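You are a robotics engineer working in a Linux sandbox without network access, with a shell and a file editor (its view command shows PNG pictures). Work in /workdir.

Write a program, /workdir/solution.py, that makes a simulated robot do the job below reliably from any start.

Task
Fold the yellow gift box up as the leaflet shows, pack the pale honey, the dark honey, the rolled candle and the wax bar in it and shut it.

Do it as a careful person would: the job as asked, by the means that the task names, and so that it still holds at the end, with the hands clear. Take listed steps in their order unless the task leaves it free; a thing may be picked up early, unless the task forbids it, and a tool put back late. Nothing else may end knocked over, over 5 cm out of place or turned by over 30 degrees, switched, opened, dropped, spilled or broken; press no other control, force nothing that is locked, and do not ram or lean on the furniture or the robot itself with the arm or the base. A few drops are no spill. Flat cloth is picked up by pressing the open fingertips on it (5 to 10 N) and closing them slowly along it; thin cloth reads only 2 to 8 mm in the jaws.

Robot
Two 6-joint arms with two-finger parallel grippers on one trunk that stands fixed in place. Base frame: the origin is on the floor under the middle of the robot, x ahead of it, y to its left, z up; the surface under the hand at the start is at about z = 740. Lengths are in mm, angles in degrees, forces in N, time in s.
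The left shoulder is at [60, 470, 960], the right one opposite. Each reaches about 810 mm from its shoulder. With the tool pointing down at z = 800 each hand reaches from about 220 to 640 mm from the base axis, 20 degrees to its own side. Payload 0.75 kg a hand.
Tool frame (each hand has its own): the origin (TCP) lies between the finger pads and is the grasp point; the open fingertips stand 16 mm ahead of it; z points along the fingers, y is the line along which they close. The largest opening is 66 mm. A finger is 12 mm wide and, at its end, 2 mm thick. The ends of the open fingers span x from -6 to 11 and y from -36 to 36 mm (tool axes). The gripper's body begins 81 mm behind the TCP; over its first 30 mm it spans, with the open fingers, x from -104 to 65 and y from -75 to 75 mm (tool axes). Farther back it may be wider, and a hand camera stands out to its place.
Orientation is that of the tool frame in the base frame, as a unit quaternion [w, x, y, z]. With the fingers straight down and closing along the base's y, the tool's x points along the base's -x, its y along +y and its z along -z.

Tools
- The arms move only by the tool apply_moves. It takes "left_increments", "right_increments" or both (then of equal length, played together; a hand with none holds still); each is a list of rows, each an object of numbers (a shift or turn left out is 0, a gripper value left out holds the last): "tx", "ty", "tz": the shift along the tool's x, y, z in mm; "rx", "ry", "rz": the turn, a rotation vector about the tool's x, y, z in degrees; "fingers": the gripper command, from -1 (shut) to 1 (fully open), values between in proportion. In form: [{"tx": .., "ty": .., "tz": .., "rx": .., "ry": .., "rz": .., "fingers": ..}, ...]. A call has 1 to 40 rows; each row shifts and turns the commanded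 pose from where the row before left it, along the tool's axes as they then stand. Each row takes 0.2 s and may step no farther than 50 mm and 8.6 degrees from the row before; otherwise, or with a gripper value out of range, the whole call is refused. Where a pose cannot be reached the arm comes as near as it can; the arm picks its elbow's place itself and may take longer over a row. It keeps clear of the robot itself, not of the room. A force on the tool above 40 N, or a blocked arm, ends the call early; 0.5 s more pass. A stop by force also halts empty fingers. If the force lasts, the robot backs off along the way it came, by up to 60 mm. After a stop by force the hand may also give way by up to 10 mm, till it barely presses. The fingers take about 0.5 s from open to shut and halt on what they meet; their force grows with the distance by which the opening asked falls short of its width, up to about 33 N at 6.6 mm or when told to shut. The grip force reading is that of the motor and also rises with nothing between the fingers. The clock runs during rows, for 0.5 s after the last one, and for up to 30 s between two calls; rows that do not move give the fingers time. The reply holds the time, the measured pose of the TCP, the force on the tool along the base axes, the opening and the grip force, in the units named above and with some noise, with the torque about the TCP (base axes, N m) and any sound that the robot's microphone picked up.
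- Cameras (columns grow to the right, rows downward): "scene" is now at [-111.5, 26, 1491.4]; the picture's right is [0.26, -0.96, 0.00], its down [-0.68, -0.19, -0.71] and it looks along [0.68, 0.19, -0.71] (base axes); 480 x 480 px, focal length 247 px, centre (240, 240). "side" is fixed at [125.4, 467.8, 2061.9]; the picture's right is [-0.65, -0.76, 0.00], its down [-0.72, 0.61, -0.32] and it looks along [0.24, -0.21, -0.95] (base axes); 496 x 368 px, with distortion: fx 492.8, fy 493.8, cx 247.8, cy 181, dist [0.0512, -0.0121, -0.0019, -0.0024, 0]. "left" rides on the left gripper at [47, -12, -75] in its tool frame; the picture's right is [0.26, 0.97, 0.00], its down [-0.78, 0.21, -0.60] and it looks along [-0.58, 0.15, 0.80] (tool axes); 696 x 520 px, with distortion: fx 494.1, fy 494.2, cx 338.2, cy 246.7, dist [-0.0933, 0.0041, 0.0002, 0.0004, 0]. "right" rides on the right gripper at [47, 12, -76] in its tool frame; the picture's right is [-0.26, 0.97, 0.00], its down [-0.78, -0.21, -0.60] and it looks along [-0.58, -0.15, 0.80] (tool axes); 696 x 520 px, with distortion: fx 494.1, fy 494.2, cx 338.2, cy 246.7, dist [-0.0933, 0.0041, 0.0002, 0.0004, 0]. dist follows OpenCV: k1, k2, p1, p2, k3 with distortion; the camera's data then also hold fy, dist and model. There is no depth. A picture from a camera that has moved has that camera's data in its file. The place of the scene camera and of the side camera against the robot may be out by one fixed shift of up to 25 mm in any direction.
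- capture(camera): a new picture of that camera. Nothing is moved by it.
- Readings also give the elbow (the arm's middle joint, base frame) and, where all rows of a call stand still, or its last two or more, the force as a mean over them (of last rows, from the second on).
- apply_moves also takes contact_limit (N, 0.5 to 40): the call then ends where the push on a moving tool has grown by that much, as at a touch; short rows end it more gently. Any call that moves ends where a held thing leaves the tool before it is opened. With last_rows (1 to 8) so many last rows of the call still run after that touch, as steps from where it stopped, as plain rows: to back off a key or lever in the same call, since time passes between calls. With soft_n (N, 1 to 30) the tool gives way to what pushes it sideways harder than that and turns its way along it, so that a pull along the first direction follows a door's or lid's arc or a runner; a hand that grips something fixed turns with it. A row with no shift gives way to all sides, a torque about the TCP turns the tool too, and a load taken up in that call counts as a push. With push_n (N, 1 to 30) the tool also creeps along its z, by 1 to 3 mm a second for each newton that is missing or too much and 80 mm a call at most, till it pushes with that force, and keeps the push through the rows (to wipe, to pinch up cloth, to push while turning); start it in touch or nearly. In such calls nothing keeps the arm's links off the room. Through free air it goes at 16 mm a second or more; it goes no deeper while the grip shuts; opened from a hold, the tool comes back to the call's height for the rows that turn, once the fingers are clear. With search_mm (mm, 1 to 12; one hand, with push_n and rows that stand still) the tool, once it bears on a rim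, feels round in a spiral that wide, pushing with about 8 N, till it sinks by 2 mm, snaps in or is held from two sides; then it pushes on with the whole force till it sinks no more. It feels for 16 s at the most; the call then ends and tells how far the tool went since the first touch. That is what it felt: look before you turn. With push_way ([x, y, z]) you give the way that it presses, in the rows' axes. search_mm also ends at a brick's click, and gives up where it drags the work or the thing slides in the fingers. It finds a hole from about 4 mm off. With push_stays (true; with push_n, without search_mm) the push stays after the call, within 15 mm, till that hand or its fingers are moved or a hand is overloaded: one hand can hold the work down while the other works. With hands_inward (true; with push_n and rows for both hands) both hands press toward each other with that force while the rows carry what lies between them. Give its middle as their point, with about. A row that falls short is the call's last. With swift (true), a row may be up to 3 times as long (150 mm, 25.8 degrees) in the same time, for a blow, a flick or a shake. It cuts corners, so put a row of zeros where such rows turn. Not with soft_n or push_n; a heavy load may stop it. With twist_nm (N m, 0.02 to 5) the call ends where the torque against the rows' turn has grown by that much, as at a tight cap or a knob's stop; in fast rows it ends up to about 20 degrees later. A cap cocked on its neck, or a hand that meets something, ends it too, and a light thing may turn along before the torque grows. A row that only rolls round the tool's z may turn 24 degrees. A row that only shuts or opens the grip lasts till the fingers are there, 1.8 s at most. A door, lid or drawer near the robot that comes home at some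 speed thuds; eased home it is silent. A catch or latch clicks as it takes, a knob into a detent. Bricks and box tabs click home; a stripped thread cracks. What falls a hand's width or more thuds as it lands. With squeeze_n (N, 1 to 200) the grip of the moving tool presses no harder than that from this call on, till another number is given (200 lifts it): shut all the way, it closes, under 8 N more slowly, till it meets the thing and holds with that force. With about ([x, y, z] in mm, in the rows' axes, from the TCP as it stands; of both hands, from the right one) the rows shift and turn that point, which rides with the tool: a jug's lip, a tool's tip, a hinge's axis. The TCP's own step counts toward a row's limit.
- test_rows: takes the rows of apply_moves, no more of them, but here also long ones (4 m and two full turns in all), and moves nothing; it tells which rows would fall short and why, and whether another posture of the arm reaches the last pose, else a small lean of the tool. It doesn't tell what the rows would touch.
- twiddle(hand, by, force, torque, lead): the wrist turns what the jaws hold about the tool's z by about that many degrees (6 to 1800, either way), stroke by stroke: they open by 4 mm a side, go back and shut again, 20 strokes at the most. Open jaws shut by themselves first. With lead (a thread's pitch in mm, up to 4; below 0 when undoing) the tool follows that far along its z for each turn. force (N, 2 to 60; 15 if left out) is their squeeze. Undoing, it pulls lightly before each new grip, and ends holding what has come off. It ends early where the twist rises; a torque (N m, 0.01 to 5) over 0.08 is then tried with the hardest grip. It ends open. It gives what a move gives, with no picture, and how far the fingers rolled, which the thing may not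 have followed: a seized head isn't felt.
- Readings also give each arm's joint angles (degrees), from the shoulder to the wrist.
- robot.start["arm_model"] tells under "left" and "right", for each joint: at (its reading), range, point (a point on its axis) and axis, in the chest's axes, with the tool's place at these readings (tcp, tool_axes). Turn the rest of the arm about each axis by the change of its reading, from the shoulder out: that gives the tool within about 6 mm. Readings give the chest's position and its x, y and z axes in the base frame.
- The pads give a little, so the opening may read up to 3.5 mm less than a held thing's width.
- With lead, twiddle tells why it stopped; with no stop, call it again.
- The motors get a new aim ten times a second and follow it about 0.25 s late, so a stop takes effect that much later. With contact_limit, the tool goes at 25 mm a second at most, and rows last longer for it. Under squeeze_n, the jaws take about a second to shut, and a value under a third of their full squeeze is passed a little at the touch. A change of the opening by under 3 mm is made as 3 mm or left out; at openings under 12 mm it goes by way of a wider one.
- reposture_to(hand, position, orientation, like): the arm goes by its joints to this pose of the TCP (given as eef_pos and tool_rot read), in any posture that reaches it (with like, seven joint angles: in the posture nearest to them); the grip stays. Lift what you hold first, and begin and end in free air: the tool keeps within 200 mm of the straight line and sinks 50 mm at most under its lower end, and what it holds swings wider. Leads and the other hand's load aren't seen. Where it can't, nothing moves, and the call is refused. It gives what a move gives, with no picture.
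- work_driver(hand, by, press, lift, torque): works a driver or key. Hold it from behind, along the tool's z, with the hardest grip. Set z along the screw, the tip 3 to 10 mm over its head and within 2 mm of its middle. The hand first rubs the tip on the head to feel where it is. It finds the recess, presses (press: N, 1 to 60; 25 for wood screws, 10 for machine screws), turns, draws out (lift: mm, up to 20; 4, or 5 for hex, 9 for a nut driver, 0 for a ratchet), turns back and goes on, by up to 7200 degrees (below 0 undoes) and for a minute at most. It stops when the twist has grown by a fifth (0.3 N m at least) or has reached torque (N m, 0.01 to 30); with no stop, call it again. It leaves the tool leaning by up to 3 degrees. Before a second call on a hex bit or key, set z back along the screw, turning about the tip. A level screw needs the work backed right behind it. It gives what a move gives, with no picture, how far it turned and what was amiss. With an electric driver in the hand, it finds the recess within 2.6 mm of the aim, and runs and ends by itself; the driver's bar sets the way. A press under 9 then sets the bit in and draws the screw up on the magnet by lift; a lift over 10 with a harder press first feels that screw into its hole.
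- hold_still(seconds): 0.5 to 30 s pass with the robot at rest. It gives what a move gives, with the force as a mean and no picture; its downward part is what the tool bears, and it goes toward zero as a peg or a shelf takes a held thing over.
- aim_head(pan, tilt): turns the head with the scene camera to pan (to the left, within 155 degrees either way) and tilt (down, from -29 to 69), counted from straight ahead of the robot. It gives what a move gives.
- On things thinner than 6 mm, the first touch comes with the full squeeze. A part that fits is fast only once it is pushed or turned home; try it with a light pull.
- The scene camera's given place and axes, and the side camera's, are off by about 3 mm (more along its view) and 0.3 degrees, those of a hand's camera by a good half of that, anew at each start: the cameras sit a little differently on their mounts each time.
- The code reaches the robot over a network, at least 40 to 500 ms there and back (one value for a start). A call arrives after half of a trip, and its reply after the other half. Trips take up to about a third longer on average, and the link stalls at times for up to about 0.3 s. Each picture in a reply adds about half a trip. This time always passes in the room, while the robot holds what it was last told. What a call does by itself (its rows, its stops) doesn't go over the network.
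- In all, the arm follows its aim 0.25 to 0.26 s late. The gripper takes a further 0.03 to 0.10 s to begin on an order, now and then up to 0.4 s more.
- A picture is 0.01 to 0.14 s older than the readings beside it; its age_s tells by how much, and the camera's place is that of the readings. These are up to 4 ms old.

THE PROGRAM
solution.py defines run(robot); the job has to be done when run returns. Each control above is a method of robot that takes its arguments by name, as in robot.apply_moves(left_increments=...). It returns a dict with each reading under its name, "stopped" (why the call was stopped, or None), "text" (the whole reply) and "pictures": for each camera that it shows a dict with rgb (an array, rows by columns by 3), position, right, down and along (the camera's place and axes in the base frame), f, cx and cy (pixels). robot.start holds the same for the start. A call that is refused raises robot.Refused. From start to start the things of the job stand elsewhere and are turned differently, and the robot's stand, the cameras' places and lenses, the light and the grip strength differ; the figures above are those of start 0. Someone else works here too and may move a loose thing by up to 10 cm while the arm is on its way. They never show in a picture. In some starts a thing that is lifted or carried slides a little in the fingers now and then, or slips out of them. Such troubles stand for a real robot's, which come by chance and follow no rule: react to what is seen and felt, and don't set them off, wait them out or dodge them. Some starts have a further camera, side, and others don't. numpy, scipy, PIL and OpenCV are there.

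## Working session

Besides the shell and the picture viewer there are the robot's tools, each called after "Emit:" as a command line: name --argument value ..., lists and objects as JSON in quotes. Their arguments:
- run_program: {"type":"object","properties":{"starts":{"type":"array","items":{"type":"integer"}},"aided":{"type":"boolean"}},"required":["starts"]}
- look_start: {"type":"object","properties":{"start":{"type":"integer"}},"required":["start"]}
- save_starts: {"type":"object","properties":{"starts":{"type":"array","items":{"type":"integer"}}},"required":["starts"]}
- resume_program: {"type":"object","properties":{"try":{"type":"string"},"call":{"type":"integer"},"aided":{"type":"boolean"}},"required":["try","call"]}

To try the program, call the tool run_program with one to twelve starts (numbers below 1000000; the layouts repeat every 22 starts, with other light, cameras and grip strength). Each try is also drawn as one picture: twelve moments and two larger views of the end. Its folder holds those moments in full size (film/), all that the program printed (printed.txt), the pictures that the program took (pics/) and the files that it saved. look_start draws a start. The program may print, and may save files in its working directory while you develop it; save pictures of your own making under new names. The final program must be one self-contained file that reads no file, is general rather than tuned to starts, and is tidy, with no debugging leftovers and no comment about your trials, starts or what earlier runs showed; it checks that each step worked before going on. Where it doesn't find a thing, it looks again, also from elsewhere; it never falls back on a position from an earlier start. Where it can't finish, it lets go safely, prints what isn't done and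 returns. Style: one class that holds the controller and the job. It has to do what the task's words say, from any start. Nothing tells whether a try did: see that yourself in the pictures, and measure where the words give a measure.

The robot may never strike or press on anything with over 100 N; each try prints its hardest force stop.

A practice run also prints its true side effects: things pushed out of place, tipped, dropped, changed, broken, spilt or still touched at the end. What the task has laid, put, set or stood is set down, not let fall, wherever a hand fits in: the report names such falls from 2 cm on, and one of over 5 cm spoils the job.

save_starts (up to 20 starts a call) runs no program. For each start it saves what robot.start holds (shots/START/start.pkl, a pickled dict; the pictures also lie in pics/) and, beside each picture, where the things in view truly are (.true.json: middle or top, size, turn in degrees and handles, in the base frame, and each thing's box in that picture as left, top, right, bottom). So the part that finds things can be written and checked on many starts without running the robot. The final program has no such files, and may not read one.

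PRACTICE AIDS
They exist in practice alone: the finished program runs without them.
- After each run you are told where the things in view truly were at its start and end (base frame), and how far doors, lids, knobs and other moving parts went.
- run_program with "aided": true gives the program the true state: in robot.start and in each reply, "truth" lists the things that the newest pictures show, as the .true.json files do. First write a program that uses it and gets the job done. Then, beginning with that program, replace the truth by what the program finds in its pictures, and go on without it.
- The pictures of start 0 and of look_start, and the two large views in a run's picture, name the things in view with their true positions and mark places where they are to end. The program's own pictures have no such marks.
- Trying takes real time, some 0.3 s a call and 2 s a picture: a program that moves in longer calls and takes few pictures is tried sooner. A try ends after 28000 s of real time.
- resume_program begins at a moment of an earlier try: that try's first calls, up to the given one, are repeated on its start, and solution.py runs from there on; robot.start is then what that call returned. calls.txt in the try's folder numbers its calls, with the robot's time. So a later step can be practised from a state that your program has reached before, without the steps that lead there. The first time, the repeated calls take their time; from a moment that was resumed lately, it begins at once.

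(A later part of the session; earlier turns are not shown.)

Emit:
run_program --starts '[0,1,7,8,10,11,12,13,15,16]' --aided true

```text
start 0: the program ran to its end; ended at 1369 s after 574 calls; force stops 0; side effects: none; picture: runs/109_start0/film.png
truly, at the start (base frame, mm): yellow gift box middle [401.0, 294.0, 741.0], turned -104.0 degrees; pale honey middle [479.0, -148.0, 767.0], turned 146.0 degrees; yellow gift box inside top [405.0, 293.0, 743.0], turned -104.0 degrees; dark honey middle [413.0, -103.0, 767.0], turned 146.0 degrees; rolled candle middle [536.0, -65.0, 765.0], turned 146.0 degrees; wax bar middle [469.0, -20.0, 758.0], turned -124.0 degrees; yellow gift box right outer wall middle [370.0, 173.0, 741.0], turned to -0.0 degrees (shut 90.0, open 0.0); yellow gift box right front ear middle [288.0, 204.0, 741.0], turned to -0.0 degrees (shut 90.0, open 0.0); honey gift fittings board middle [474.0, -84.0, 744.0], turned 146.0 degrees; yellow gift box right wall top middle [361.0, 139.0, 741.0], turned to 0.0 degrees (shut 90.0, open 0.0); yellow gift box front wall middle [316.0, 316.0, 741.0], turned to 0.0 degrees (shut 90.0, open 0.0); yellow gift box right back ear middle [456.0, 161.0, 741.0], turned to 0.0 degrees (shut 90.0, open 0.0); yellow gift box right inner wall middle [353.0, 106.0, 741.0], turned to 0.0 degrees (shut 90.0, open 0.0); yellow gift box back wall middle [486.0, 272.0, 741.0], turned to -0.0 degrees (shut 90.0, open 0.0); yellow gift box left front ear middle [345.0, 427.0, 741.0], turned to -0.0 degrees (shut 90.0, open 0.0); yellow gift box left outer wall middle [432.0, 415.0, 741.0], turned to -0.0 degrees (shut 90.0, open 0.0)
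truly, at the end (base frame, mm): yellow gift box middle [463.0, 260.0, 741.0], turned -62.0 degrees; pale honey middle [509.0, 235.0, 762.0], turned -54.0 degrees; yellow gift box inside top [467.0, 262.0, 743.0], turned -62.0 degrees; dark honey middle [481.0, 280.0, 762.0], turned -123.0 degrees; rolled candle middle [460.0, 239.0, 760.0], turned -7.0 degrees; wax bar middle [440.0, 301.0, 753.0], turned 29.0 degrees; yellow gift box left wall top middle [421.0, 340.0, 805.0], turned to 81.9 degrees (shut 90.0, open 0.0); yellow gift box lid middle [464.0, 260.0, 804.0], turned to 89.6 degrees (shut 90.0, open 0.0); yellow gift box left lid wing middle [426.0, 332.0, 781.0], turned to 92.0 degrees (shut 90.0, open 0.0); yellow gift box left front ear middle [393.0, 325.0, 772.0], turned to 89.5 degrees (shut 90.0, open 0.0); yellow gift box left inner wall middle [423.0, 336.0, 774.0], turned to 97.4 degrees (shut 90.0, open 0.0); yellow gift box left outer wall middle [420.0, 342.0, 773.0], turned to 89.6 degrees (shut 90.0, open 0.0); yellow gift box tuck flap middle [416.0, 235.0, 775.0], turned to 90.0 degrees (shut 90.0, open 0.0); yellow gift box front wall middle [413.0, 233.0, 773.0], turned to 89.2 degrees (shut 90.0, open 0.0); yellow gift box left back ear middle [449.0, 354.0, 771.0], turned to 89.5 degrees (shut 90.0, open 0.0); yellow gift box right wall top middle [505.0, 180.0, 805.0], turned to 86.5 degrees (shut 90.0, open 0.0)
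truly, parts that move: yellow gift box right outer wall turns from 90 (shut) to 0 (open) degrees: -0 at the start, -0 to 90.4 on the way, 89.6 at the end; yellow gift box right front ear turns from 90 (shut) to 0 (open) degrees: -0 at the start, -11.9 to 153.9 on the way, 89.5 at the end; yellow gift box right wall top turns from 90 (shut) to 0 (open) degrees: 0 at the start, 0 to 99.7 on the way, 86.5 at the end; yellow gift box front wall turns from 90 (shut) to 0 (open) degrees: 0 at the start, 0 to 147.6 on the way, 89.2 at the end; yellow gift box right back ear turns from 90 (shut) to 0 (open) degrees: 0 at the start, -13.1 to 140 on the way, 89.5 at the end; yellow gift box right inner wall turns from 90 (shut) to 0 (open) degrees: 0 at the start, 0 to 103.4 on the way, 92.8 at the end; yellow gift box back wall turns from 90 (shut) to 0 (open) degrees: -0 at the start, -0 to 148.1 on the way, 91.2 at the end; yellow gift box left front ear turns from 90 (shut) to 0 (open) degrees: -0 at the start, -25 to 145.8 on the way, 89.5 at the end

start 1: the program ran to its end; ended at 1230 s after 601 calls; force stops 0; side effects: none; picture: runs/109_start1/film.png
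truly, at the start (base frame, mm): yellow gift box middle [454.0, 288.0, 741.0], turned -70.0 degrees; pale honey middle [541.0, -100.0, 767.0], turned 132.0 degrees; yellow gift box inside top [457.0, 289.0, 743.0], turned -70.0 degrees; dark honey middle [487.0, -41.0, 767.0], turned 132.0 degrees; rolled candle middle [615.0, -33.0, 765.0], turned 132.0 degrees; wax bar middle [561.0, 27.0, 758.0], turned -138.0 degrees; honey gift fittings board middle [551.0, -37.0, 744.0], turned 132.0 degrees; yellow gift box front wall middle [371.0, 258.0, 741.0], turned to 0.0 degrees (shut 90.0, open 0.0); yellow gift box left front ear middle [333.0, 366.0, 741.0], turned to -0.0 degrees (shut 90.0, open 0.0); yellow gift box right front ear middle [411.0, 150.0, 741.0], turned to -0.0 degrees (shut 90.0, open 0.0); yellow gift box right inner wall middle [519.0, 105.0, 741.0], turned to 0.0 degrees (shut 90.0, open 0.0); yellow gift box left outer wall middle [411.0, 405.0, 741.0], turned to -0.0 degrees (shut 90.0, open 0.0); yellow gift box right outer wall middle [496.0, 170.0, 741.0], turned to -0.0 degrees (shut 90.0, open 0.0); yellow gift box right wall top middle [508.0, 137.0, 741.0], turned to 0.0 degrees (shut 90.0, open 0.0); yellow gift box left wall top middle [399.0, 438.0, 741.0], turned to 0.0 degrees (shut 90.0, open 0.0); yellow gift box back wall middle [536.0, 318.0, 741.0], turned to -0.0 degrees (shut 90.0, open 0.0)
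truly, at the end (base frame, mm): yellow gift box middle [458.0, 259.0, 741.0], turned -61.0 degrees; pale honey middle [503.0, 233.0, 762.0], turned 132.0 degrees; yellow gift box inside top [461.0, 261.0, 743.0], turned -61.0 degrees; dark honey middle [478.0, 283.0, 762.0], turned -144.0 degrees; rolled candle middle [459.0, 240.0, 760.0], turned -35.0 degrees; wax bar middle [439.0, 299.0, 753.0], turned 30.0 degrees; yellow gift box left wall top middle [415.0, 338.0, 805.0], turned to 81.9 degrees (shut 90.0, open 0.0); yellow gift box lid middle [458.0, 259.0, 803.0], turned to 90.9 degrees (shut 90.0, open 0.0); yellow gift box left lid wing middle [419.0, 331.0, 779.0], turned to 91.2 degrees (shut 90.0, open 0.0); yellow gift box left front ear middle [387.0, 323.0, 772.0], turned to 89.5 degrees (shut 90.0, open 0.0); yellow gift box left inner wall middle [416.0, 335.0, 774.0], turned to 97.3 degrees (shut 90.0, open 0.0); yellow gift box left outer wall middle [413.0, 341.0, 773.0], turned to 89.6 degrees (shut 90.0, open 0.0); yellow gift box front wall middle [408.0, 232.0, 773.0], turned to 89.2 degrees (shut 90.0, open 0.0); yellow gift box left back ear middle [442.0, 353.0, 771.0], turned to 89.5 degrees (shut 90.0, open 0.0); yellow gift box tuck flap middle [411.0, 233.0, 773.0], turned to 88.7 degrees (shut 90.0, open 0.0); yellow gift box right wall top middle [501.0, 180.0, 805.0], turned to 87.5 degrees (shut 90.0, open 0.0)
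truly, parts that move: yellow gift box front wall turns from 90 (shut) to 0 (open) degrees: 0 at the start, -0.1 to 146.7 on the way, 89.2 at the end; yellow gift box left front ear turns from 90 (shut) to 0 (open) degrees: -0 at the start, -22.8 to 145.3 on the way, 89.5 at the end; yellow gift box right front ear turns from 90 (shut) to 0 (open) degrees: -0 at the start, -10.4 to 145.9 on the way, 89.5 at the end; yellow gift box right inner wall turns from 90 (shut) to 0 (open) degrees: 0 at the start, 0 to 108.3 on the way, 91.8 at the end; yellow gift box left outer wall turns from 90 (shut) to 0 (open) degrees: -0 at the start, -0 to 90.4 on the way, 89.6 at the end; yellow gift box right outer wall turns from 90 (shut) to 0 (open) degrees: -0 at the start, -0 to 90.4 on the way, 89.6 at the end; yellow gift box right wall top turns from 90 (shut) to 0 (open) degrees: 0 at the start, 0 to 99.4 on the way, 87.5 at the end; yellow gift box left wall top turns from 90 (shut) to 0 (open) degrees: 0 at the start, 0 to 95.6 on the way, 81.9 at the end

start 7: the program ran to its end; ended at 958 s after 448 calls; force stops 0; side effects: none; picture: runs/109_start7/film.png
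truly, at the start (base frame, mm): yellow gift box middle [424.0, 284.0, 741.0], turned -112.0 degrees; pale honey middle [380.0, -136.0, 767.0], turned 44.0 degrees; yellow gift box inside top [428.0, 283.0, 743.0], turned -112.0 degrees; dark honey middle [437.0, -80.0, 767.0], turned 44.0 degrees; rolled candle middle [449.0, -208.0, 765.0], turned 44.0 degrees; wax bar middle [507.0, -152.0, 758.0], turned 134.0 degrees; yellow gift box right wall top middle [365.0, 136.0, 741.0], turned to 0.0 degrees (shut 90.0, open 0.0); yellow gift box right inner wall middle [352.0, 104.0, 741.0], turned to 0.0 degrees (shut 90.0, open 0.0); yellow gift box right outer wall middle [378.0, 168.0, 741.0], turned to -0.0 degrees (shut 90.0, open 0.0); yellow gift box right front ear middle [301.0, 209.0, 741.0], turned to -0.0 degrees (shut 90.0, open 0.0); honey gift fittings board middle [443.0, -144.0, 744.0], turned 44.0 degrees; yellow gift box right back ear middle [462.0, 145.0, 741.0], turned to 0.0 degrees (shut 90.0, open 0.0); yellow gift box front wall middle [343.0, 317.0, 741.0], turned to 0.0 degrees (shut 90.0, open 0.0); yellow gift box back wall middle [506.0, 251.0, 741.0], turned to -0.0 degrees (shut 90.0, open 0.0); yellow gift box right lid wing middle [547.0, 121.0, 741.0], turned to 0.0 degrees (shut 90.0, open 0.0); yellow gift box lid middle [586.0, 219.0, 741.0], turned to -0.0 degrees (shut 90.0, open 0.0)
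truly, at the end (base frame, mm): yellow gift box middle [466.0, 306.0, 741.0], turned -77.0 degrees; pale honey middle [497.0, 275.0, 762.0], turned 117.0 degrees; yellow gift box inside top [470.0, 307.0, 743.0], turned -77.0 degrees; dark honey middle [491.0, -31.0, 760.0], turned -46.0 degrees; rolled candle middle [449.0, -208.0, 765.0], turned 44.0 degrees; wax bar middle [507.0, -152.0, 758.0], turned 134.0 degrees; yellow gift box right lid wing middle [545.0, 216.0, 860.0], turned to 0.2 degrees (shut 90.0, open 0.0); yellow gift box tuck flap middle [523.0, 319.0, 942.0], turned to -0.0 degrees (shut 90.0, open 0.0); yellow gift box right wall top middle [485.0, 218.0, 805.0], turned to 86.1 degrees (shut 90.0, open 0.0); yellow gift box lid middle [522.0, 319.0, 859.0], turned to -0.2 degrees (shut 90.0, open 0.0); yellow gift box right front ear middle [454.0, 211.0, 772.0], turned to 89.5 degrees (shut 90.0, open 0.0); yellow gift box right outer wall middle [486.0, 215.0, 773.0], turned to 89.6 degrees (shut 90.0, open 0.0); yellow gift box right inner wall middle [484.0, 222.0, 774.0], turned to 93.2 degrees (shut 90.0, open 0.0); yellow gift box right back ear middle [516.0, 225.0, 772.0], turned to 89.5 degrees (shut 90.0, open 0.0); yellow gift box front wall middle [410.0, 294.0, 773.0], turned to 89.3 degrees (shut 90.0, open 0.0); yellow gift box back wall middle [521.0, 319.0, 773.0], turned to 89.4 degrees (shut 90.0, open 0.0)
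truly, parts that move: yellow gift box right wall top turns from 90 (shut) to 0 (open) degrees: 0 at the start, 0 to 98.8 on the way, 86.1 at the end; yellow gift box right inner wall turns from 90 (shut) to 0 (open) degrees: 0 at the start, -0.1 to 104.7 on the way, 93.2 at the end; yellow gift box right outer wall turns from 90 (shut) to 0 (open) degrees: -0 at the start, -0 to 90.4 on the way, 89.6 at the end; yellow gift box right front ear turns from 90 (shut) to 0 (open) degrees: -0 at the start, -8.6 to 148.7 on the way, 89.5 at the end; yellow gift box right back ear turns from 90 (shut) to 0 (open) degrees: 0 at the start, -10.8 to 133.7 on the way, 89.5 at the end; yellow gift box front wall turns from 90 (shut) to 0 (open) degrees: 0 at the start, 0 to 145.7 on the way, 89.3 at the end; yellow gift box back wall turns from 90 (shut) to 0 (open) degrees: -0 at the start, -0 to 146.6 on the way, 89.4 at the end; yellow gift box right lid wing turns from 90 (shut) to 0 (open) degrees: 0 at the start, 0 to 0.2 on the way, 0.2 at the end

start 8: the program ran to its end; ended at 1462 s after 597 calls; force stops 0; side effects: none; picture: runs/109_start8/film.png
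truly, at the start (base frame, mm): yellow gift box middle [294.0, 208.0, 741.0], turned -104.0 degrees; pale honey middle [323.0, -226.0, 767.0], turned 141.0 degrees; yellow gift box inside top [298.0, 207.0, 743.0], turned -104.0 degrees; dark honey middle [261.0, -176.0, 767.0], turned 141.0 degrees; rolled candle middle [386.0, -149.0, 765.0], turned 141.0 degrees; wax bar middle [324.0, -98.0, 758.0], turned -129.0 degrees; yellow gift box back wall middle [379.0, 187.0, 741.0], turned to -0.0 degrees (shut 90.0, open 0.0); yellow gift box lid middle [463.0, 167.0, 741.0], turned to -0.0 degrees (shut 90.0, open 0.0); yellow gift box left back ear middle [405.0, 300.0, 741.0], turned to 0.0 degrees (shut 90.0, open 0.0); yellow gift box left lid wing middle [488.0, 269.0, 741.0], turned to 0.0 degrees (shut 90.0, open 0.0); honey gift fittings board middle [324.0, -162.0, 744.0], turned 141.0 degrees; yellow gift box tuck flap middle [544.0, 148.0, 741.0], turned to -0.0 degrees (shut 90.0, open 0.0); yellow gift box left outer wall middle [323.0, 330.0, 741.0], turned to -0.0 degrees (shut 90.0, open 0.0); yellow gift box right lid wing middle [439.0, 65.0, 741.0], turned to 0.0 degrees (shut 90.0, open 0.0); yellow gift box right back ear middle [351.0, 76.0, 741.0], turned to 0.0 degrees (shut 90.0, open 0.0); yellow gift box left wall top middle [331.0, 364.0, 741.0], turned to 0.0 degrees (shut 90.0, open 0.0)
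truly, at the end (base frame, mm): yellow gift box middle [450.0, 264.0, 741.0], turned -61.0 degrees; pale honey middle [495.0, 239.0, 762.0], turned 90.0 degrees; yellow gift box inside top [454.0, 266.0, 743.0], turned -61.0 degrees; dark honey middle [466.0, 282.0, 762.0], turned -123.0 degrees; rolled candle middle [449.0, 244.0, 760.0], turned -111.0 degrees; wax bar middle [429.0, 302.0, 753.0], turned -149.0 degrees; yellow gift box left wall top middle [406.0, 343.0, 805.0], turned to 89.8 degrees (shut 90.0, open 0.0); yellow gift box lid middle [450.0, 265.0, 803.0], turned to 90.8 degrees (shut 90.0, open 0.0); yellow gift box left lid wing middle [411.0, 336.0, 779.0], turned to 91.5 degrees (shut 90.0, open 0.0); yellow gift box left front ear middle [378.0, 328.0, 772.0], turned to 89.5 degrees (shut 90.0, open 0.0); yellow gift box left outer wall middle [404.0, 346.0, 773.0], turned to 89.6 degrees (shut 90.0, open 0.0); yellow gift box left inner wall middle [408.0, 340.0, 774.0], turned to 89.6 degrees (shut 90.0, open 0.0); yellow gift box front wall middle [400.0, 237.0, 773.0], turned to 89.2 degrees (shut 90.0, open 0.0); yellow gift box tuck flap middle [403.0, 238.0, 773.0], turned to 88.9 degrees (shut 90.0, open 0.0); yellow gift box left back ear middle [433.0, 358.0, 771.0], turned to 89.5 degrees (shut 90.0, open 0.0); yellow gift box right wall top middle [494.0, 186.0, 805.0], turned to 86.8 degrees (shut 90.0, open 0.0)
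truly, parts that move: yellow gift box back wall turns from 90 (shut) to 0 (open) degrees: -0 at the start, -0 to 148.4 on the way, 91.2 at the end; yellow gift box lid turns from 90 (shut) to 0 (open) degrees: -0 at the start, -8.9 to 90.8 on the way, 90.8 at the end; yellow gift box left back ear turns from 90 (shut) to 0 (open) degrees: 0 at the start, -27.8 to 153.6 on the way, 89.5 at the end; yellow gift box left lid wing turns from 90 (shut) to 0 (open) degrees: 0 at the start, 0 to 158.8 on the way, 91.5 at the end; yellow gift box tuck flap turns from 90 (shut) to 0 (open) degrees: -0 at the start, -39 to 124.8 on the way, 88.9 at the end; yellow gift box left outer wall turns from 90 (shut) to 0 (open) degrees: -0 at the start, -0 to 90.4 on the way, 89.6 at the end; yellow gift box right lid wing turns from 90 (shut) to 0 (open) degrees: 0 at the start, 0 to 157.3 on the way, 90.7 at the end; yellow gift box right back ear turns from 90 (shut) to 0 (open) degrees: 0 at the start, -13.3 to 141.9 on the way, 89.5 at the end

start 10: the program ran to its end; ended at 1300 s after 575 calls; force stops 0; side effects: none; picture: runs/109_start10/film.png
truly, at the start (base frame, mm): yellow gift box middle [414.0, 263.0, 741.0], turned -83.0 degrees; pale honey middle [378.0, -225.0, 767.0], turned 167.0 degrees; yellow gift box inside top [418.0, 264.0, 743.0], turned -83.0 degrees; dark honey middle [300.0, -207.0, 767.0], turned 167.0 degrees; rolled candle middle [401.0, -128.0, 765.0], turned 167.0 degrees; wax bar middle [323.0, -110.0, 758.0], turned -103.0 degrees; honey gift fittings board middle [350.0, -168.0, 744.0], turned 167.0 degrees; yellow gift box right front ear middle [342.0, 138.0, 741.0], turned to -0.0 degrees (shut 90.0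, open 0.0); yellow gift box right outer wall middle [429.0, 139.0, 741.0], turned to -0.0 degrees (shut 90.0, open 0.0); yellow gift box front wall middle [327.0, 252.0, 741.0], turned to 0.0 degrees (shut 90.0, open 0.0); yellow gift box right wall top middle [434.0, 105.0, 741.0], turned to 0.0 degrees (shut 90.0, open 0.0); yellow gift box right inner wall middle [438.0, 71.0, 741.0], turned to 0.0 degrees (shut 90.0, open 0.0); yellow gift box right back ear middle [514.0, 160.0, 741.0], turned to 0.0 degrees (shut 90.0, open 0.0); yellow gift box back wall middle [501.0, 274.0, 741.0], turned to -0.0 degrees (shut 90.0, open 0.0); yellow gift box left front ear middle [313.0, 366.0, 741.0], turned to -0.0 degrees (shut 90.0, open 0.0); yellow gift box left outer wall middle [398.0, 387.0, 741.0], turned to -0.0 degrees (shut 90.0, open 0.0)
truly, at the end (base frame, mm): yellow gift box middle [458.0, 257.0, 741.0], turned -64.0 degrees; pale honey middle [498.0, 230.0, 762.0], turned 55.0 degrees; yellow gift box inside top [462.0, 259.0, 743.0], turned -64.0 degrees; dark honey middle [474.0, 278.0, 762.0], turned -88.0 degrees; rolled candle middle [450.0, 238.0, 760.0], turned -38.0 degrees; wax bar middle [437.0, 298.0, 753.0], turned 28.0 degrees; yellow gift box left wall top middle [418.0, 338.0, 805.0], turned to 84.3 degrees (shut 90.0, open 0.0); yellow gift box lid middle [458.0, 257.0, 804.0], turned to 89.2 degrees (shut 90.0, open 0.0); yellow gift box left lid wing middle [423.0, 330.0, 781.0], turned to 91.9 degrees (shut 90.0, open 0.0); yellow gift box left front ear middle [390.0, 324.0, 772.0], turned to 89.5 degrees (shut 90.0, open 0.0); yellow gift box left inner wall middle [420.0, 335.0, 774.0], turned to 95.0 degrees (shut 90.0, open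 0.0); yellow gift box left outer wall middle [417.0, 341.0, 773.0], turned to 89.6 degrees (shut 90.0, open 0.0); yellow gift box tuck flap middle [409.0, 234.0, 776.0], turned to 90.5 degrees (shut 90.0, open 0.0); yellow gift box front wall middle [407.0, 232.0, 773.0], turned to 89.2 degrees (shut 90.0, open 0.0); yellow gift box left back ear middle [446.0, 352.0, 771.0], turned to 89.5 degrees (shut 90.0, open 0.0); yellow gift box right wall top middle [498.0, 176.0, 805.0], turned to 88.1 degrees (shut 90.0, open 0.0)
truly, parts that move: yellow gift box right front ear turns from 90 (shut) to 0 (open) degrees: -0 at the start, -12.7 to 156.2 on the way, 89.5 at the end; yellow gift box right outer wall turns from 90 (shut) to 0 (open) degrees: -0 at the start, -0 to 90.4 on the way, 89.6 at the end; yellow gift box front wall turns from 90 (shut) to 0 (open) degrees: 0 at the start, 0 to 148.2 on the way, 89.2 at the end; yellow gift box right wall top turns from 90 (shut) to 0 (open) degrees: 0 at the start, 0 to 99.7 on the way, 88.1 at the end; yellow gift box right inner wall turns from 90 (shut) to 0 (open) degrees: 0 at the start, -0.1 to 99.4 on the way, 91.2 at the end; yellow gift box right back ear turns from 90 (shut) to 0 (open) degrees: 0 at the start, -13.7 to 139.7 on the way, 89.5 at the end; yellow gift box back wall turns from 90 (shut) to 0 (open) degrees: -0 at the start, -0 to 148.5 on the way, 91.2 at the end; yellow gift box left front ear turns from 90 (shut) to 0 (open) degrees: -0 at the start, -26.6 to 147 on the way, 89.5 at the end

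start 11: the program ran to its end; ended at 1364 s after 580 calls; force stops 0; side effects: none; picture: runs/109_start11/film.png
truly, at the start (base frame, mm): yellow gift box middle [353.0, 105.0, 741.0], turned -113.0 degrees; pale honey middle [261.0, -206.0, 767.0], turned 21.0 degrees; yellow gift box inside top [357.0, 103.0, 743.0], turned -113.0 degrees; dark honey middle [335.0, -177.0, 767.0], turned 21.0 degrees; rolled candle middle [297.0, -299.0, 765.0], turned 21.0 degrees; wax bar middle [372.0, -270.0, 758.0], turned 111.0 degrees; yellow gift box right outer wall middle [305.0, -10.0, 741.0], turned to -0.0 degrees (shut 90.0, open 0.0); yellow gift box back wall middle [434.0, 71.0, 741.0], turned to -0.0 degrees (shut 90.0, open 0.0); yellow gift box right back ear middle [389.0, -34.0, 741.0], turned to 0.0 degrees (shut 90.0, open 0.0); yellow gift box front wall middle [272.0, 139.0, 741.0], turned to 0.0 degrees (shut 90.0, open 0.0); yellow gift box right wall top middle [292.0, -43.0, 741.0], turned to 0.0 degrees (shut 90.0, open 0.0); yellow gift box right front ear middle [229.0, 32.0, 741.0], turned to -0.0 degrees (shut 90.0, open 0.0); yellow gift box right inner wall middle [278.0, -74.0, 741.0], turned to 0.0 degrees (shut 90.0, open 0.0); honey gift fittings board middle [316.0, -238.0, 744.0], turned 21.0 degrees; yellow gift box lid middle [514.0, 38.0, 741.0], turned to -0.0 degrees (shut 90.0, open 0.0); yellow gift box right lid wing middle [474.0, -59.0, 741.0], turned to 0.0 degrees (shut 90.0, open 0.0)
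truly, at the end (base frame, mm): yellow gift box middle [428.0, 261.0, 741.0], turned -60.0 degrees; pale honey middle [469.0, 234.0, 762.0], turned 103.0 degrees; yellow gift box inside top [431.0, 263.0, 743.0], turned -60.0 degrees; dark honey middle [442.0, 281.0, 762.0], turned 92.0 degrees; rolled candle middle [424.0, 240.0, 760.0], turned 122.0 degrees; wax bar middle [401.0, 299.0, 753.0], turned -149.0 degrees; yellow gift box left wall top middle [383.0, 340.0, 805.0], turned to 81.5 degrees (shut 90.0, open 0.0); yellow gift box lid middle [428.0, 262.0, 804.0], turned to 89.8 degrees (shut 90.0, open 0.0); yellow gift box left lid wing middle [388.0, 332.0, 780.0], turned to 91.7 degrees (shut 90.0, open 0.0); yellow gift box left front ear middle [355.0, 324.0, 772.0], turned to 89.5 degrees (shut 90.0, open 0.0); yellow gift box left inner wall middle [385.0, 336.0, 775.0], turned to 97.8 degrees (shut 90.0, open 0.0); yellow gift box left outer wall middle [381.0, 342.0, 773.0], turned to 89.6 degrees (shut 90.0, open 0.0); yellow gift box tuck flap middle [381.0, 234.0, 775.0], turned to 89.8 degrees (shut 90.0, open 0.0); yellow gift box left back ear middle [410.0, 355.0, 771.0], turned to 89.5 degrees (shut 90.0, open 0.0); yellow gift box front wall middle [379.0, 233.0, 773.0], turned to 89.2 degrees (shut 90.0, open 0.0); yellow gift box right wall top middle [473.0, 183.0, 805.0], turned to 87.4 degrees (shut 90.0, open 0.0)
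truly, parts that move: yellow gift box right outer wall turns from 90 (shut) to 0 (open) degrees: -0 at the start, -0 to 90.4 on the way, 89.6 at the end; yellow gift box back wall turns from 90 (shut) to 0 (open) degrees: -0 at the start, -0 to 148.2 on the way, 91.2 at the end; yellow gift box right back ear turns from 90 (shut) to 0 (open) degrees: 0 at the start, -13 to 139 on the way, 89.5 at the end; yellow gift box front wall turns from 90 (shut) to 0 (open) degrees: 0 at the start, 0 to 147.3 on the way, 89.2 at the end; yellow gift box right wall top turns from 90 (shut) to 0 (open) degrees: 0 at the start, 0 to 99.7 on the way, 87.4 at the end; yellow gift box right front ear turns from 90 (shut) to 0 (open) degrees: -0 at the start, -11.3 to 159 on the way, 89.5 at the end; yellow gift box right inner wall turns from 90 (shut) to 0 (open) degrees: 0 at the start, -0.1 to 104.7 on the way, 91.9 at the end; yellow gift box lid turns from 90 (shut) to 0 (open) degrees: -0 at the start, -9.6 to 89.8 on the way, 89.8 at the end

start 12: the program ran to its end; ended at 1246 s after 576 calls; force stops 0; side effects: gift flap is still touched; picture: runs/109_start12/film.png
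truly, at the start (base frame, mm): yellow gift box middle [378.0, 288.0, 741.0], turned -119.0 degrees; pale honey middle [481.0, -50.0, 767.0], turned -45.0 degrees; yellow gift box inside top [381.0, 286.0, 743.0], turned -119.0 degrees; dark honey middle [538.0, -107.0, 767.0], turned -45.0 degrees; rolled candle middle [410.0, -120.0, 765.0], turned -45.0 degrees; wax bar middle [466.0, -177.0, 758.0], turned 45.0 degrees; yellow gift box right wall top middle [300.0, 149.0, 741.0], turned to 0.0 degrees (shut 90.0, open 0.0); yellow gift box right outer wall middle [317.0, 179.0, 741.0], turned to -0.0 degrees (shut 90.0, open 0.0); yellow gift box right inner wall middle [284.0, 119.0, 741.0], turned to 0.0 degrees (shut 90.0, open 0.0); yellow gift box right back ear middle [398.0, 146.0, 741.0], turned to 0.0 degrees (shut 90.0, open 0.0); yellow gift box right front ear middle [246.0, 230.0, 741.0], turned to -0.0 degrees (shut 90.0, open 0.0); yellow gift box back wall middle [455.0, 246.0, 741.0], turned to -0.0 degrees (shut 90.0, open 0.0); yellow gift box right lid wing middle [479.0, 111.0, 741.0], turned to 0.0 degrees (shut 90.0, open 0.0); yellow gift box front wall middle [301.0, 331.0, 741.0], turned to 0.0 degrees (shut 90.0, open 0.0); yellow gift box lid middle [530.0, 204.0, 741.0], turned to -0.0 degrees (shut 90.0, open 0.0); yellow gift box left outer wall middle [438.0, 398.0, 741.0], turned to -0.0 degrees (shut 90.0, open 0.0)
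truly, at the end (base frame, mm): yellow gift box middle [445.0, 253.0, 741.0], turned -63.0 degrees; pale honey middle [492.0, 219.0, 762.0], turned 26.0 degrees; yellow gift box inside top [449.0, 255.0, 743.0], turned -63.0 degrees; dark honey middle [463.0, 274.0, 762.0], turned 135.0 degrees; rolled candle middle [443.0, 234.0, 760.0], turned 98.0 degrees; wax bar middle [425.0, 294.0, 753.0], turned -151.0 degrees; yellow gift box tuck flap middle [489.0, 275.0, 933.0], turned to -52.9 degrees (shut 90.0, open 0.0); yellow gift box lid middle [484.0, 273.0, 858.0], turned to 11.4 degrees (shut 90.0, open 0.0); yellow gift box right lid wing middle [500.0, 189.0, 853.0], turned to 90.6 degrees (shut 90.0, open 0.0); yellow gift box left lid wing middle [427.0, 336.0, 853.0], turned to 90.8 degrees (shut 90.0, open 0.0); yellow gift box back wall middle [495.0, 278.0, 773.0], turned to 91.2 degrees (shut 90.0, open 0.0); yellow gift box right wall top middle [485.0, 173.0, 805.0], turned to 88.4 degrees (shut 90.0, open 0.0); yellow gift box left wall top middle [405.0, 334.0, 805.0], turned to 83.5 degrees (shut 90.0, open 0.0); yellow gift box right inner wall middle [484.0, 176.0, 774.0], turned to 91.0 degrees (shut 90.0, open 0.0); yellow gift box left back ear middle [432.0, 348.0, 771.0], turned to 89.5 degrees (shut 90.0, open 0.0); yellow gift box left inner wall middle [406.0, 331.0, 774.0], turned to 95.8 degrees (shut 90.0, open 0.0)
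truly, parts that move: yellow gift box right wall top turns from 90 (shut) to 0 (open) degrees: 0 at the start, -0.1 to 99.7 on the way, 88.4 at the end; yellow gift box right outer wall turns from 90 (shut) to 0 (open) degrees: -0 at the start, -0 to 90.4 on the way, 89.6 at the end; yellow gift box right inner wall turns from 90 (shut) to 0 (open) degrees: 0 at the start, -0.1 to 103.1 on the way, 91 at the end; yellow gift box right back ear turns from 90 (shut) to 0 (open) degrees: 0 at the start, -13.8 to 137.8 on the way, 89.5 at the end; yellow gift box right front ear turns from 90 (shut) to 0 (open) degrees: -0 at the start, -12.6 to 156.7 on the way, 89.5 at the end; yellow gift box back wall turns from 90 (shut) to 0 (open) degrees: -0 at the start, -0 to 148.6 on the way, 91.2 at the end; yellow gift box right lid wing turns from 90 (shut) to 0 (open) degrees: 0 at the start, 0 to 158.5 on the way, 90.6 at the end; yellow gift box front wall turns from 90 (shut) to 0 (open) degrees: 0 at the start, -0.4 to 148.2 on the way, 89.4 at the end

start 13: the program ran to its end; ended at 1299 s after 551 calls; force stops 0; side effects: none; picture: runs/109_start13/film.png
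truly, at the start (base frame, mm): yellow gift box middle [350.0, 410.0, 741.0], turned -90.0 degrees; pale honey middle [466.0, -78.0, 767.0], turned 154.0 degrees; yellow gift box inside top [354.0, 410.0, 743.0], turned -90.0 degrees; dark honey middle [395.0, -43.0, 767.0], turned 154.0 degrees; rolled candle middle [511.0, 12.0, 765.0], turned 154.0 degrees; wax bar middle [439.0, 47.0, 758.0], turned -116.0 degrees; yellow gift box back wall middle [438.0, 410.0, 741.0], turned to -0.0 degrees (shut 90.0, open 0.0); yellow gift box lid middle [525.0, 409.0, 741.0], turned to -0.0 degrees (shut 90.0, open 0.0); yellow gift box right back ear middle [436.0, 295.0, 741.0], turned to 0.0 degrees (shut 90.0, open 0.0); yellow gift box right lid wing middle [525.0, 304.0, 741.0], turned to 0.0 degrees (shut 90.0, open 0.0); yellow gift box left back ear middle [437.0, 525.0, 741.0], turned to 0.0 degrees (shut 90.0, open 0.0); yellow gift box left lid wing middle [525.0, 515.0, 741.0], turned to 0.0 degrees (shut 90.0, open 0.0); yellow gift box right outer wall middle [350.0, 285.0, 741.0], turned to -0.0 degrees (shut 90.0, open 0.0); yellow gift box tuck flap middle [607.0, 409.0, 741.0], turned to -0.0 degrees (shut 90.0, open 0.0); yellow gift box right wall top middle [350.0, 250.0, 741.0], turned to 0.0 degrees (shut 90.0, open 0.0); yellow gift box left outer wall middle [351.0, 535.0, 741.0], turned to -0.0 degrees (shut 90.0, open 0.0)
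truly, at the end (base frame, mm): yellow gift box middle [465.0, 266.0, 741.0], turned -65.0 degrees; pale honey middle [503.0, 236.0, 762.0], turned -130.0 degrees; yellow gift box inside top [468.0, 268.0, 743.0], turned -65.0 degrees; dark honey middle [484.0, 285.0, 762.0], turned -148.0 degrees; rolled candle middle [459.0, 245.0, 760.0], turned -131.0 degrees; wax bar middle [443.0, 304.0, 753.0], turned 26.0 degrees; yellow gift box left wall top middle [426.0, 348.0, 805.0], turned to 84.1 degrees (shut 90.0, open 0.0); yellow gift box lid middle [465.0, 266.0, 803.0], turned to 90.1 degrees (shut 90.0, open 0.0); yellow gift box left front ear middle [397.0, 334.0, 772.0], turned to 89.5 degrees (shut 90.0, open 0.0); yellow gift box left lid wing middle [431.0, 339.0, 780.0], turned to 92.5 degrees (shut 90.0, open 0.0); yellow gift box left inner wall middle [428.0, 344.0, 774.0], turned to 95.2 degrees (shut 90.0, open 0.0); yellow gift box left outer wall middle [425.0, 351.0, 773.0], turned to 89.6 degrees (shut 90.0, open 0.0); yellow gift box tuck flap middle [416.0, 243.0, 774.0], turned to 89.5 degrees (shut 90.0, open 0.0); yellow gift box front wall middle [413.0, 242.0, 773.0], turned to 89.2 degrees (shut 90.0, open 0.0); yellow gift box left back ear middle [454.0, 361.0, 771.0], turned to 89.5 degrees (shut 90.0, open 0.0); yellow gift box right wall top middle [503.0, 184.0, 805.0], turned to 89.1 degrees (shut 90.0, open 0.0)
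truly, parts that move: yellow gift box back wall turns from 90 (shut) to 0 (open) degrees: -0 at the start, -0 to 148.3 on the way, 91.2 at the end; yellow gift box lid turns from 90 (shut) to 0 (open) degrees: -0 at the start, -9.4 to 90.1 on the way, 90.1 at the end; yellow gift box right back ear turns from 90 (shut) to 0 (open) degrees: 0 at the start, -12.9 to 122.1 on the way, 89.5 at the end; yellow gift box right lid wing turns from 90 (shut) to 0 (open) degrees: 0 at the start, 0 to 160.2 on the way, 92.3 at the end; yellow gift box left back ear turns from 90 (shut) to 0 (open) degrees: 0 at the start, -28.1 to 133.2 on the way, 89.5 at the end; yellow gift box left lid wing turns from 90 (shut) to 0 (open) degrees: 0 at the start, 0 to 160.7 on the way, 92.5 at the end; yellow gift box right outer wall turns from 90 (shut) to 0 (open) degrees: -0 at the start, -0 to 90.4 on the way, 89.6 at the end; yellow gift box tuck flap turns from 90 (shut) to 0 (open) degrees: -0 at the start, -29.5 to 112.6 on the way, 89.5 at the end

start 15: the program ran to its end; ended at 1215 s after 560 calls; force stops 0; side effects: none; picture: runs/109_start15/film.png
truly, at the start (base frame, mm): yellow gift box middle [251.0, 295.0, 741.0], turned -94.0 degrees; pale honey middle [392.0, -135.0, 767.0], turned 67.0 degrees; yellow gift box inside top [255.0, 295.0, 743.0], turned -94.0 degrees; dark honey middle [423.0, -61.0, 767.0], turned 67.0 degrees; rolled candle middle [484.0, -173.0, 765.0], turned 67.0 degrees; wax bar middle [515.0, -100.0, 758.0], turned 157.0 degrees; yellow gift box lid middle [425.0, 284.0, 741.0], turned to -0.0 degrees (shut 90.0, open 0.0); yellow gift box left lid wing middle [432.0, 389.0, 741.0], turned to 0.0 degrees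 (shut 90.0, open 0.0); yellow gift box back wall middle [339.0, 289.0, 741.0], turned to -0.0 degrees (shut 90.0, open 0.0); yellow gift box tuck flap middle [507.0, 278.0, 741.0], turned to -0.0 degrees (shut 90.0, open 0.0); yellow gift box left back ear middle [345.0, 404.0, 741.0], turned to 0.0 degrees (shut 90.0, open 0.0); honey gift leaflet middle [656.0, 288.0, 873.0], turned -75.0 degrees; yellow gift box right lid wing middle [418.0, 179.0, 741.0], turned to 0.0 degrees (shut 90.0, open 0.0); yellow gift box right back ear middle [330.0, 175.0, 741.0], turned to 0.0 degrees (shut 90.0, open 0.0); yellow gift box left outer wall middle [259.0, 420.0, 741.0], turned to -0.0 degrees (shut 90.0, open 0.0); yellow gift box left wall top middle [261.0, 455.0, 741.0], turned to 0.0 degrees (shut 90.0, open 0.0)
truly, at the end (base frame, mm): yellow gift box middle [442.0, 281.0, 741.0], turned -59.0 degrees; pale honey middle [491.0, 260.0, 762.0], turned 161.0 degrees; yellow gift box inside top [446.0, 283.0, 743.0], turned -59.0 degrees; dark honey middle [459.0, 300.0, 762.0], turned 156.0 degrees; rolled candle middle [440.0, 260.0, 760.0], turned 173.0 degrees; wax bar middle [419.0, 319.0, 753.0], turned -148.0 degrees; yellow gift box left wall top middle [396.0, 358.0, 805.0], turned to 85.3 degrees (shut 90.0, open 0.0); yellow gift box lid middle [443.0, 281.0, 803.0], turned to 90.8 degrees (shut 90.0, open 0.0); yellow gift box left front ear middle [369.0, 342.0, 772.0], turned to 89.5 degrees (shut 90.0, open 0.0); yellow gift box left lid wing middle [401.0, 351.0, 779.0], turned to 91.1 degrees (shut 90.0, open 0.0); yellow gift box left inner wall middle [398.0, 355.0, 774.0], turned to 94.0 degrees (shut 90.0, open 0.0); yellow gift box left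 outer wall middle [394.0, 361.0, 773.0], turned to 89.6 degrees (shut 90.0, open 0.0); yellow gift box front wall middle [394.0, 251.0, 773.0], turned to 89.2 degrees (shut 90.0, open 0.0); yellow gift box tuck flap middle [396.0, 253.0, 773.0], turned to 88.8 degrees (shut 90.0, open 0.0); yellow gift box left back ear middle [423.0, 374.0, 771.0], turned to 89.5 degrees (shut 90.0, open 0.0); yellow gift box right wall top middle [489.0, 203.0, 805.0], turned to 88.9 degrees (shut 90.0, open 0.0)
truly, parts that move: yellow gift box lid turns from 90 (shut) to 0 (open) degrees: -0 at the start, -9.6 to 90.8 on the way, 90.8 at the end; yellow gift box left lid wing turns from 90 (shut) to 0 (open) degrees: 0 at the start, 0 to 159.3 on the way, 91.1 at the end; yellow gift box back wall turns from 90 (shut) to 0 (open) degrees: -0 at the start, -0.1 to 148.2 on the way, 91.2 at the end; yellow gift box tuck flap turns from 90 (shut) to 0 (open) degrees: -0 at the start, -32.7 to 124.1 on the way, 88.8 at the end; yellow gift box left back ear turns from 90 (shut) to 0 (open) degrees: 0 at the start, -27.3 to 166.6 on the way, 89.5 at the end; yellow gift box right lid wing turns from 90 (shut) to 0 (open) degrees: 0 at the start, 0 to 160 on the way, 91.5 at the end; yellow gift box right back ear turns from 90 (shut) to 0 (open) degrees: 0 at the start, -12.8 to 145.1 on the way, 89.5 at the end; yellow gift box left outer wall turns from 90 (shut) to 0 (open) degrees: -0 at the start, -0 to 90.4 on the way, 89.6 at the end

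start 16: the program ran to its end; ended at 1028 s after 472 calls; force stops 0; side effects: gift forest was dropped, not set down; dark honey was let fall 5 cm into its place; picture: runs/109_start16/film.png
truly, at the start (base frame, mm): yellow gift box middle [364.0, 250.0, 741.0], turned -49.0 degrees; pale honey middle [561.0, -34.0, 767.0], turned -94.0 degrees; yellow gift box inside top [367.0, 253.0, 743.0], turned -49.0 degrees; dark honey middle [555.0, -114.0, 767.0], turned -94.0 degrees; rolled candle middle [461.0, -27.0, 765.0], turned -94.0 degrees; wax bar middle [455.0, -106.0, 758.0], turned -4.0 degrees; yellow gift box back wall middle [431.0, 308.0, 741.0], turned to -0.0 degrees (shut 90.0, open 0.0); yellow gift box left back ear middle [354.0, 394.0, 741.0], turned to 0.0 degrees (shut 90.0, open 0.0); yellow gift box right back ear middle [504.0, 219.0, 741.0], turned to 0.0 degrees (shut 90.0, open 0.0); yellow gift box left outer wall middle [282.0, 345.0, 741.0], turned to -0.0 degrees (shut 90.0, open 0.0); yellow gift box lid middle [496.0, 364.0, 741.0], turned to -0.0 degrees (shut 90.0, open 0.0); honey gift fittings board middle [508.0, -70.0, 744.0], turned -94.0 degrees; yellow gift box front wall middle [297.0, 193.0, 741.0], turned to 0.0 degrees (shut 90.0, open 0.0); yellow gift box right outer wall middle [445.0, 155.0, 741.0], turned to -0.0 degrees (shut 90.0, open 0.0); yellow gift box left wall top middle [259.0, 371.0, 741.0], turned to 0.0 degrees (shut 90.0, open 0.0); yellow gift box left lid wing middle [428.0, 444.0, 741.0], turned to 0.0 degrees (shut 90.0, open 0.0)
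truly, at the end (base frame, mm): yellow gift box middle [439.0, 310.0, 741.0], turned -72.0 degrees; pale honey middle [478.0, 283.0, 762.0], turned 144.0 degrees; yellow gift box inside top [442.0, 311.0, 743.0], turned -72.0 degrees; dark honey middle [277.0, 4.0, 760.0], turned -90.0 degrees; rolled candle middle [461.0, -27.0, 765.0], turned -94.0 degrees; wax bar middle [455.0, -106.0, 758.0], turned -4.0 degrees; yellow gift box tuck flap middle [495.0, 328.0, 942.0], turned to -0.0 degrees (shut 90.0, open 0.0); yellow gift box right lid wing middle [526.0, 228.0, 860.0], turned to 0.3 degrees (shut 90.0, open 0.0); yellow gift box lid middle [494.0, 328.0, 859.0], turned to -0.2 degrees (shut 90.0, open 0.0); yellow gift box right wall top middle [467.0, 224.0, 805.0], turned to 85.3 degrees (shut 90.0, open 0.0); yellow gift box right front ear middle [436.0, 214.0, 772.0], turned to 89.5 degrees (shut 90.0, open 0.0); yellow gift box right inner wall middle [465.0, 228.0, 774.0], turned to 94.0 degrees (shut 90.0, open 0.0); yellow gift box right outer wall middle [468.0, 221.0, 773.0], turned to 89.6 degrees (shut 90.0, open 0.0); yellow gift box front wall middle [385.0, 292.0, 773.0], turned to 89.3 degrees (shut 90.0, open 0.0); yellow gift box right back ear middle [497.0, 234.0, 772.0], turned to 89.5 degrees (shut 90.0, open 0.0); yellow gift box left lid wing middle [461.0, 428.0, 860.0], turned to 0.4 degrees (shut 90.0, open 0.0)
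truly, parts that move: yellow gift box back wall turns from 90 (shut) to 0 (open) degrees: -0 at the start, -0 to 147.8 on the way, 89.4 at the end; yellow gift box left back ear turns from 90 (shut) to 0 (open) degrees: 0 at the start, -25.5 to 138.3 on the way, 89.5 at the end; yellow gift box right back ear turns from 90 (shut) to 0 (open) degrees: 0 at the start, -12.9 to 133.3 on the way, 89.5 at the end; yellow gift box left outer wall turns from 90 (shut) to 0 (open) degrees: -0 at the start, -0 to 90.4 on the way, 89.6 at the end; yellow gift box lid turns from 90 (shut) to 0 (open) degrees: -0 at the start, -0.2 to 0.2 on the way, -0.2 at the end; yellow gift box front wall turns from 90 (shut) to 0 (open) degrees: 0 at the start, -0.1 to 147.7 on the way, 89.3 at the end; yellow gift box right outer wall turns from 90 (shut) to 0 (open) degrees: -0 at the start, -0 to 90.4 on the way, 89.6 at the end; yellow gift box left wall top turns from 90 (shut) to 0 (open) degrees: 0 at the start, 0 to 97.9 on the way, 84.1 at the end
```

```bash
cd /workdir; ./keep 109; ./sm 109 | cut -c1-220 | head -120
```

```text
== 109_start0: #574 END t=1368 355
== 109_start1: #601 END t=1230 409
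FAIL pack ('wax bar',) the fingers missed the wax bar
== 109_start10: #575 END t=1300 539
== 109_start11: #580 END t=1363 624
== 109_start12: #553 step30 fold_tuck[] t=1207
FAIL fold_tuck () the fingers hold 0.0 mm instead of the card
FAIL fold_tuck () the fingers hold 0.0 mm instead of the card
FAIL fold_tuck () the fingers hold 0.0 mm instead of the card
HALT the fingers hold 0.0 mm instead of the card
== 109_start13: #551 END t=1298 221
FAIL raise_wall (1,) the crease ('back ear', 1) stands at 15 degrees only
== 109_start15: #560 END t=1215 601
== 109_start16: #406 step21 pack['dark honey'] t=880
FAIL pack ('dark honey',) stopped in row 4 (left hand): the held thing left the tool; the commanded pose is now the 
FAIL pack ('dark honey',) not seen: dark honey
FAIL pack ('dark honey',) not seen: dark honey
HALT not seen: dark honey
== 109_start7: #404 step21 pack['dark honey'] t=861
FAIL fold_ear (1, 1) the crease ('back ear', 1) stands at 63 degrees only
FAIL pack ('dark honey',) not seen: dark honey
FAIL pack ('dark honey',) not seen: dark honey
FAIL pack ('dark honey',) not seen: dark honey
HALT not seen: dark honey
== 109_start8: #597 END t=1461 513
```

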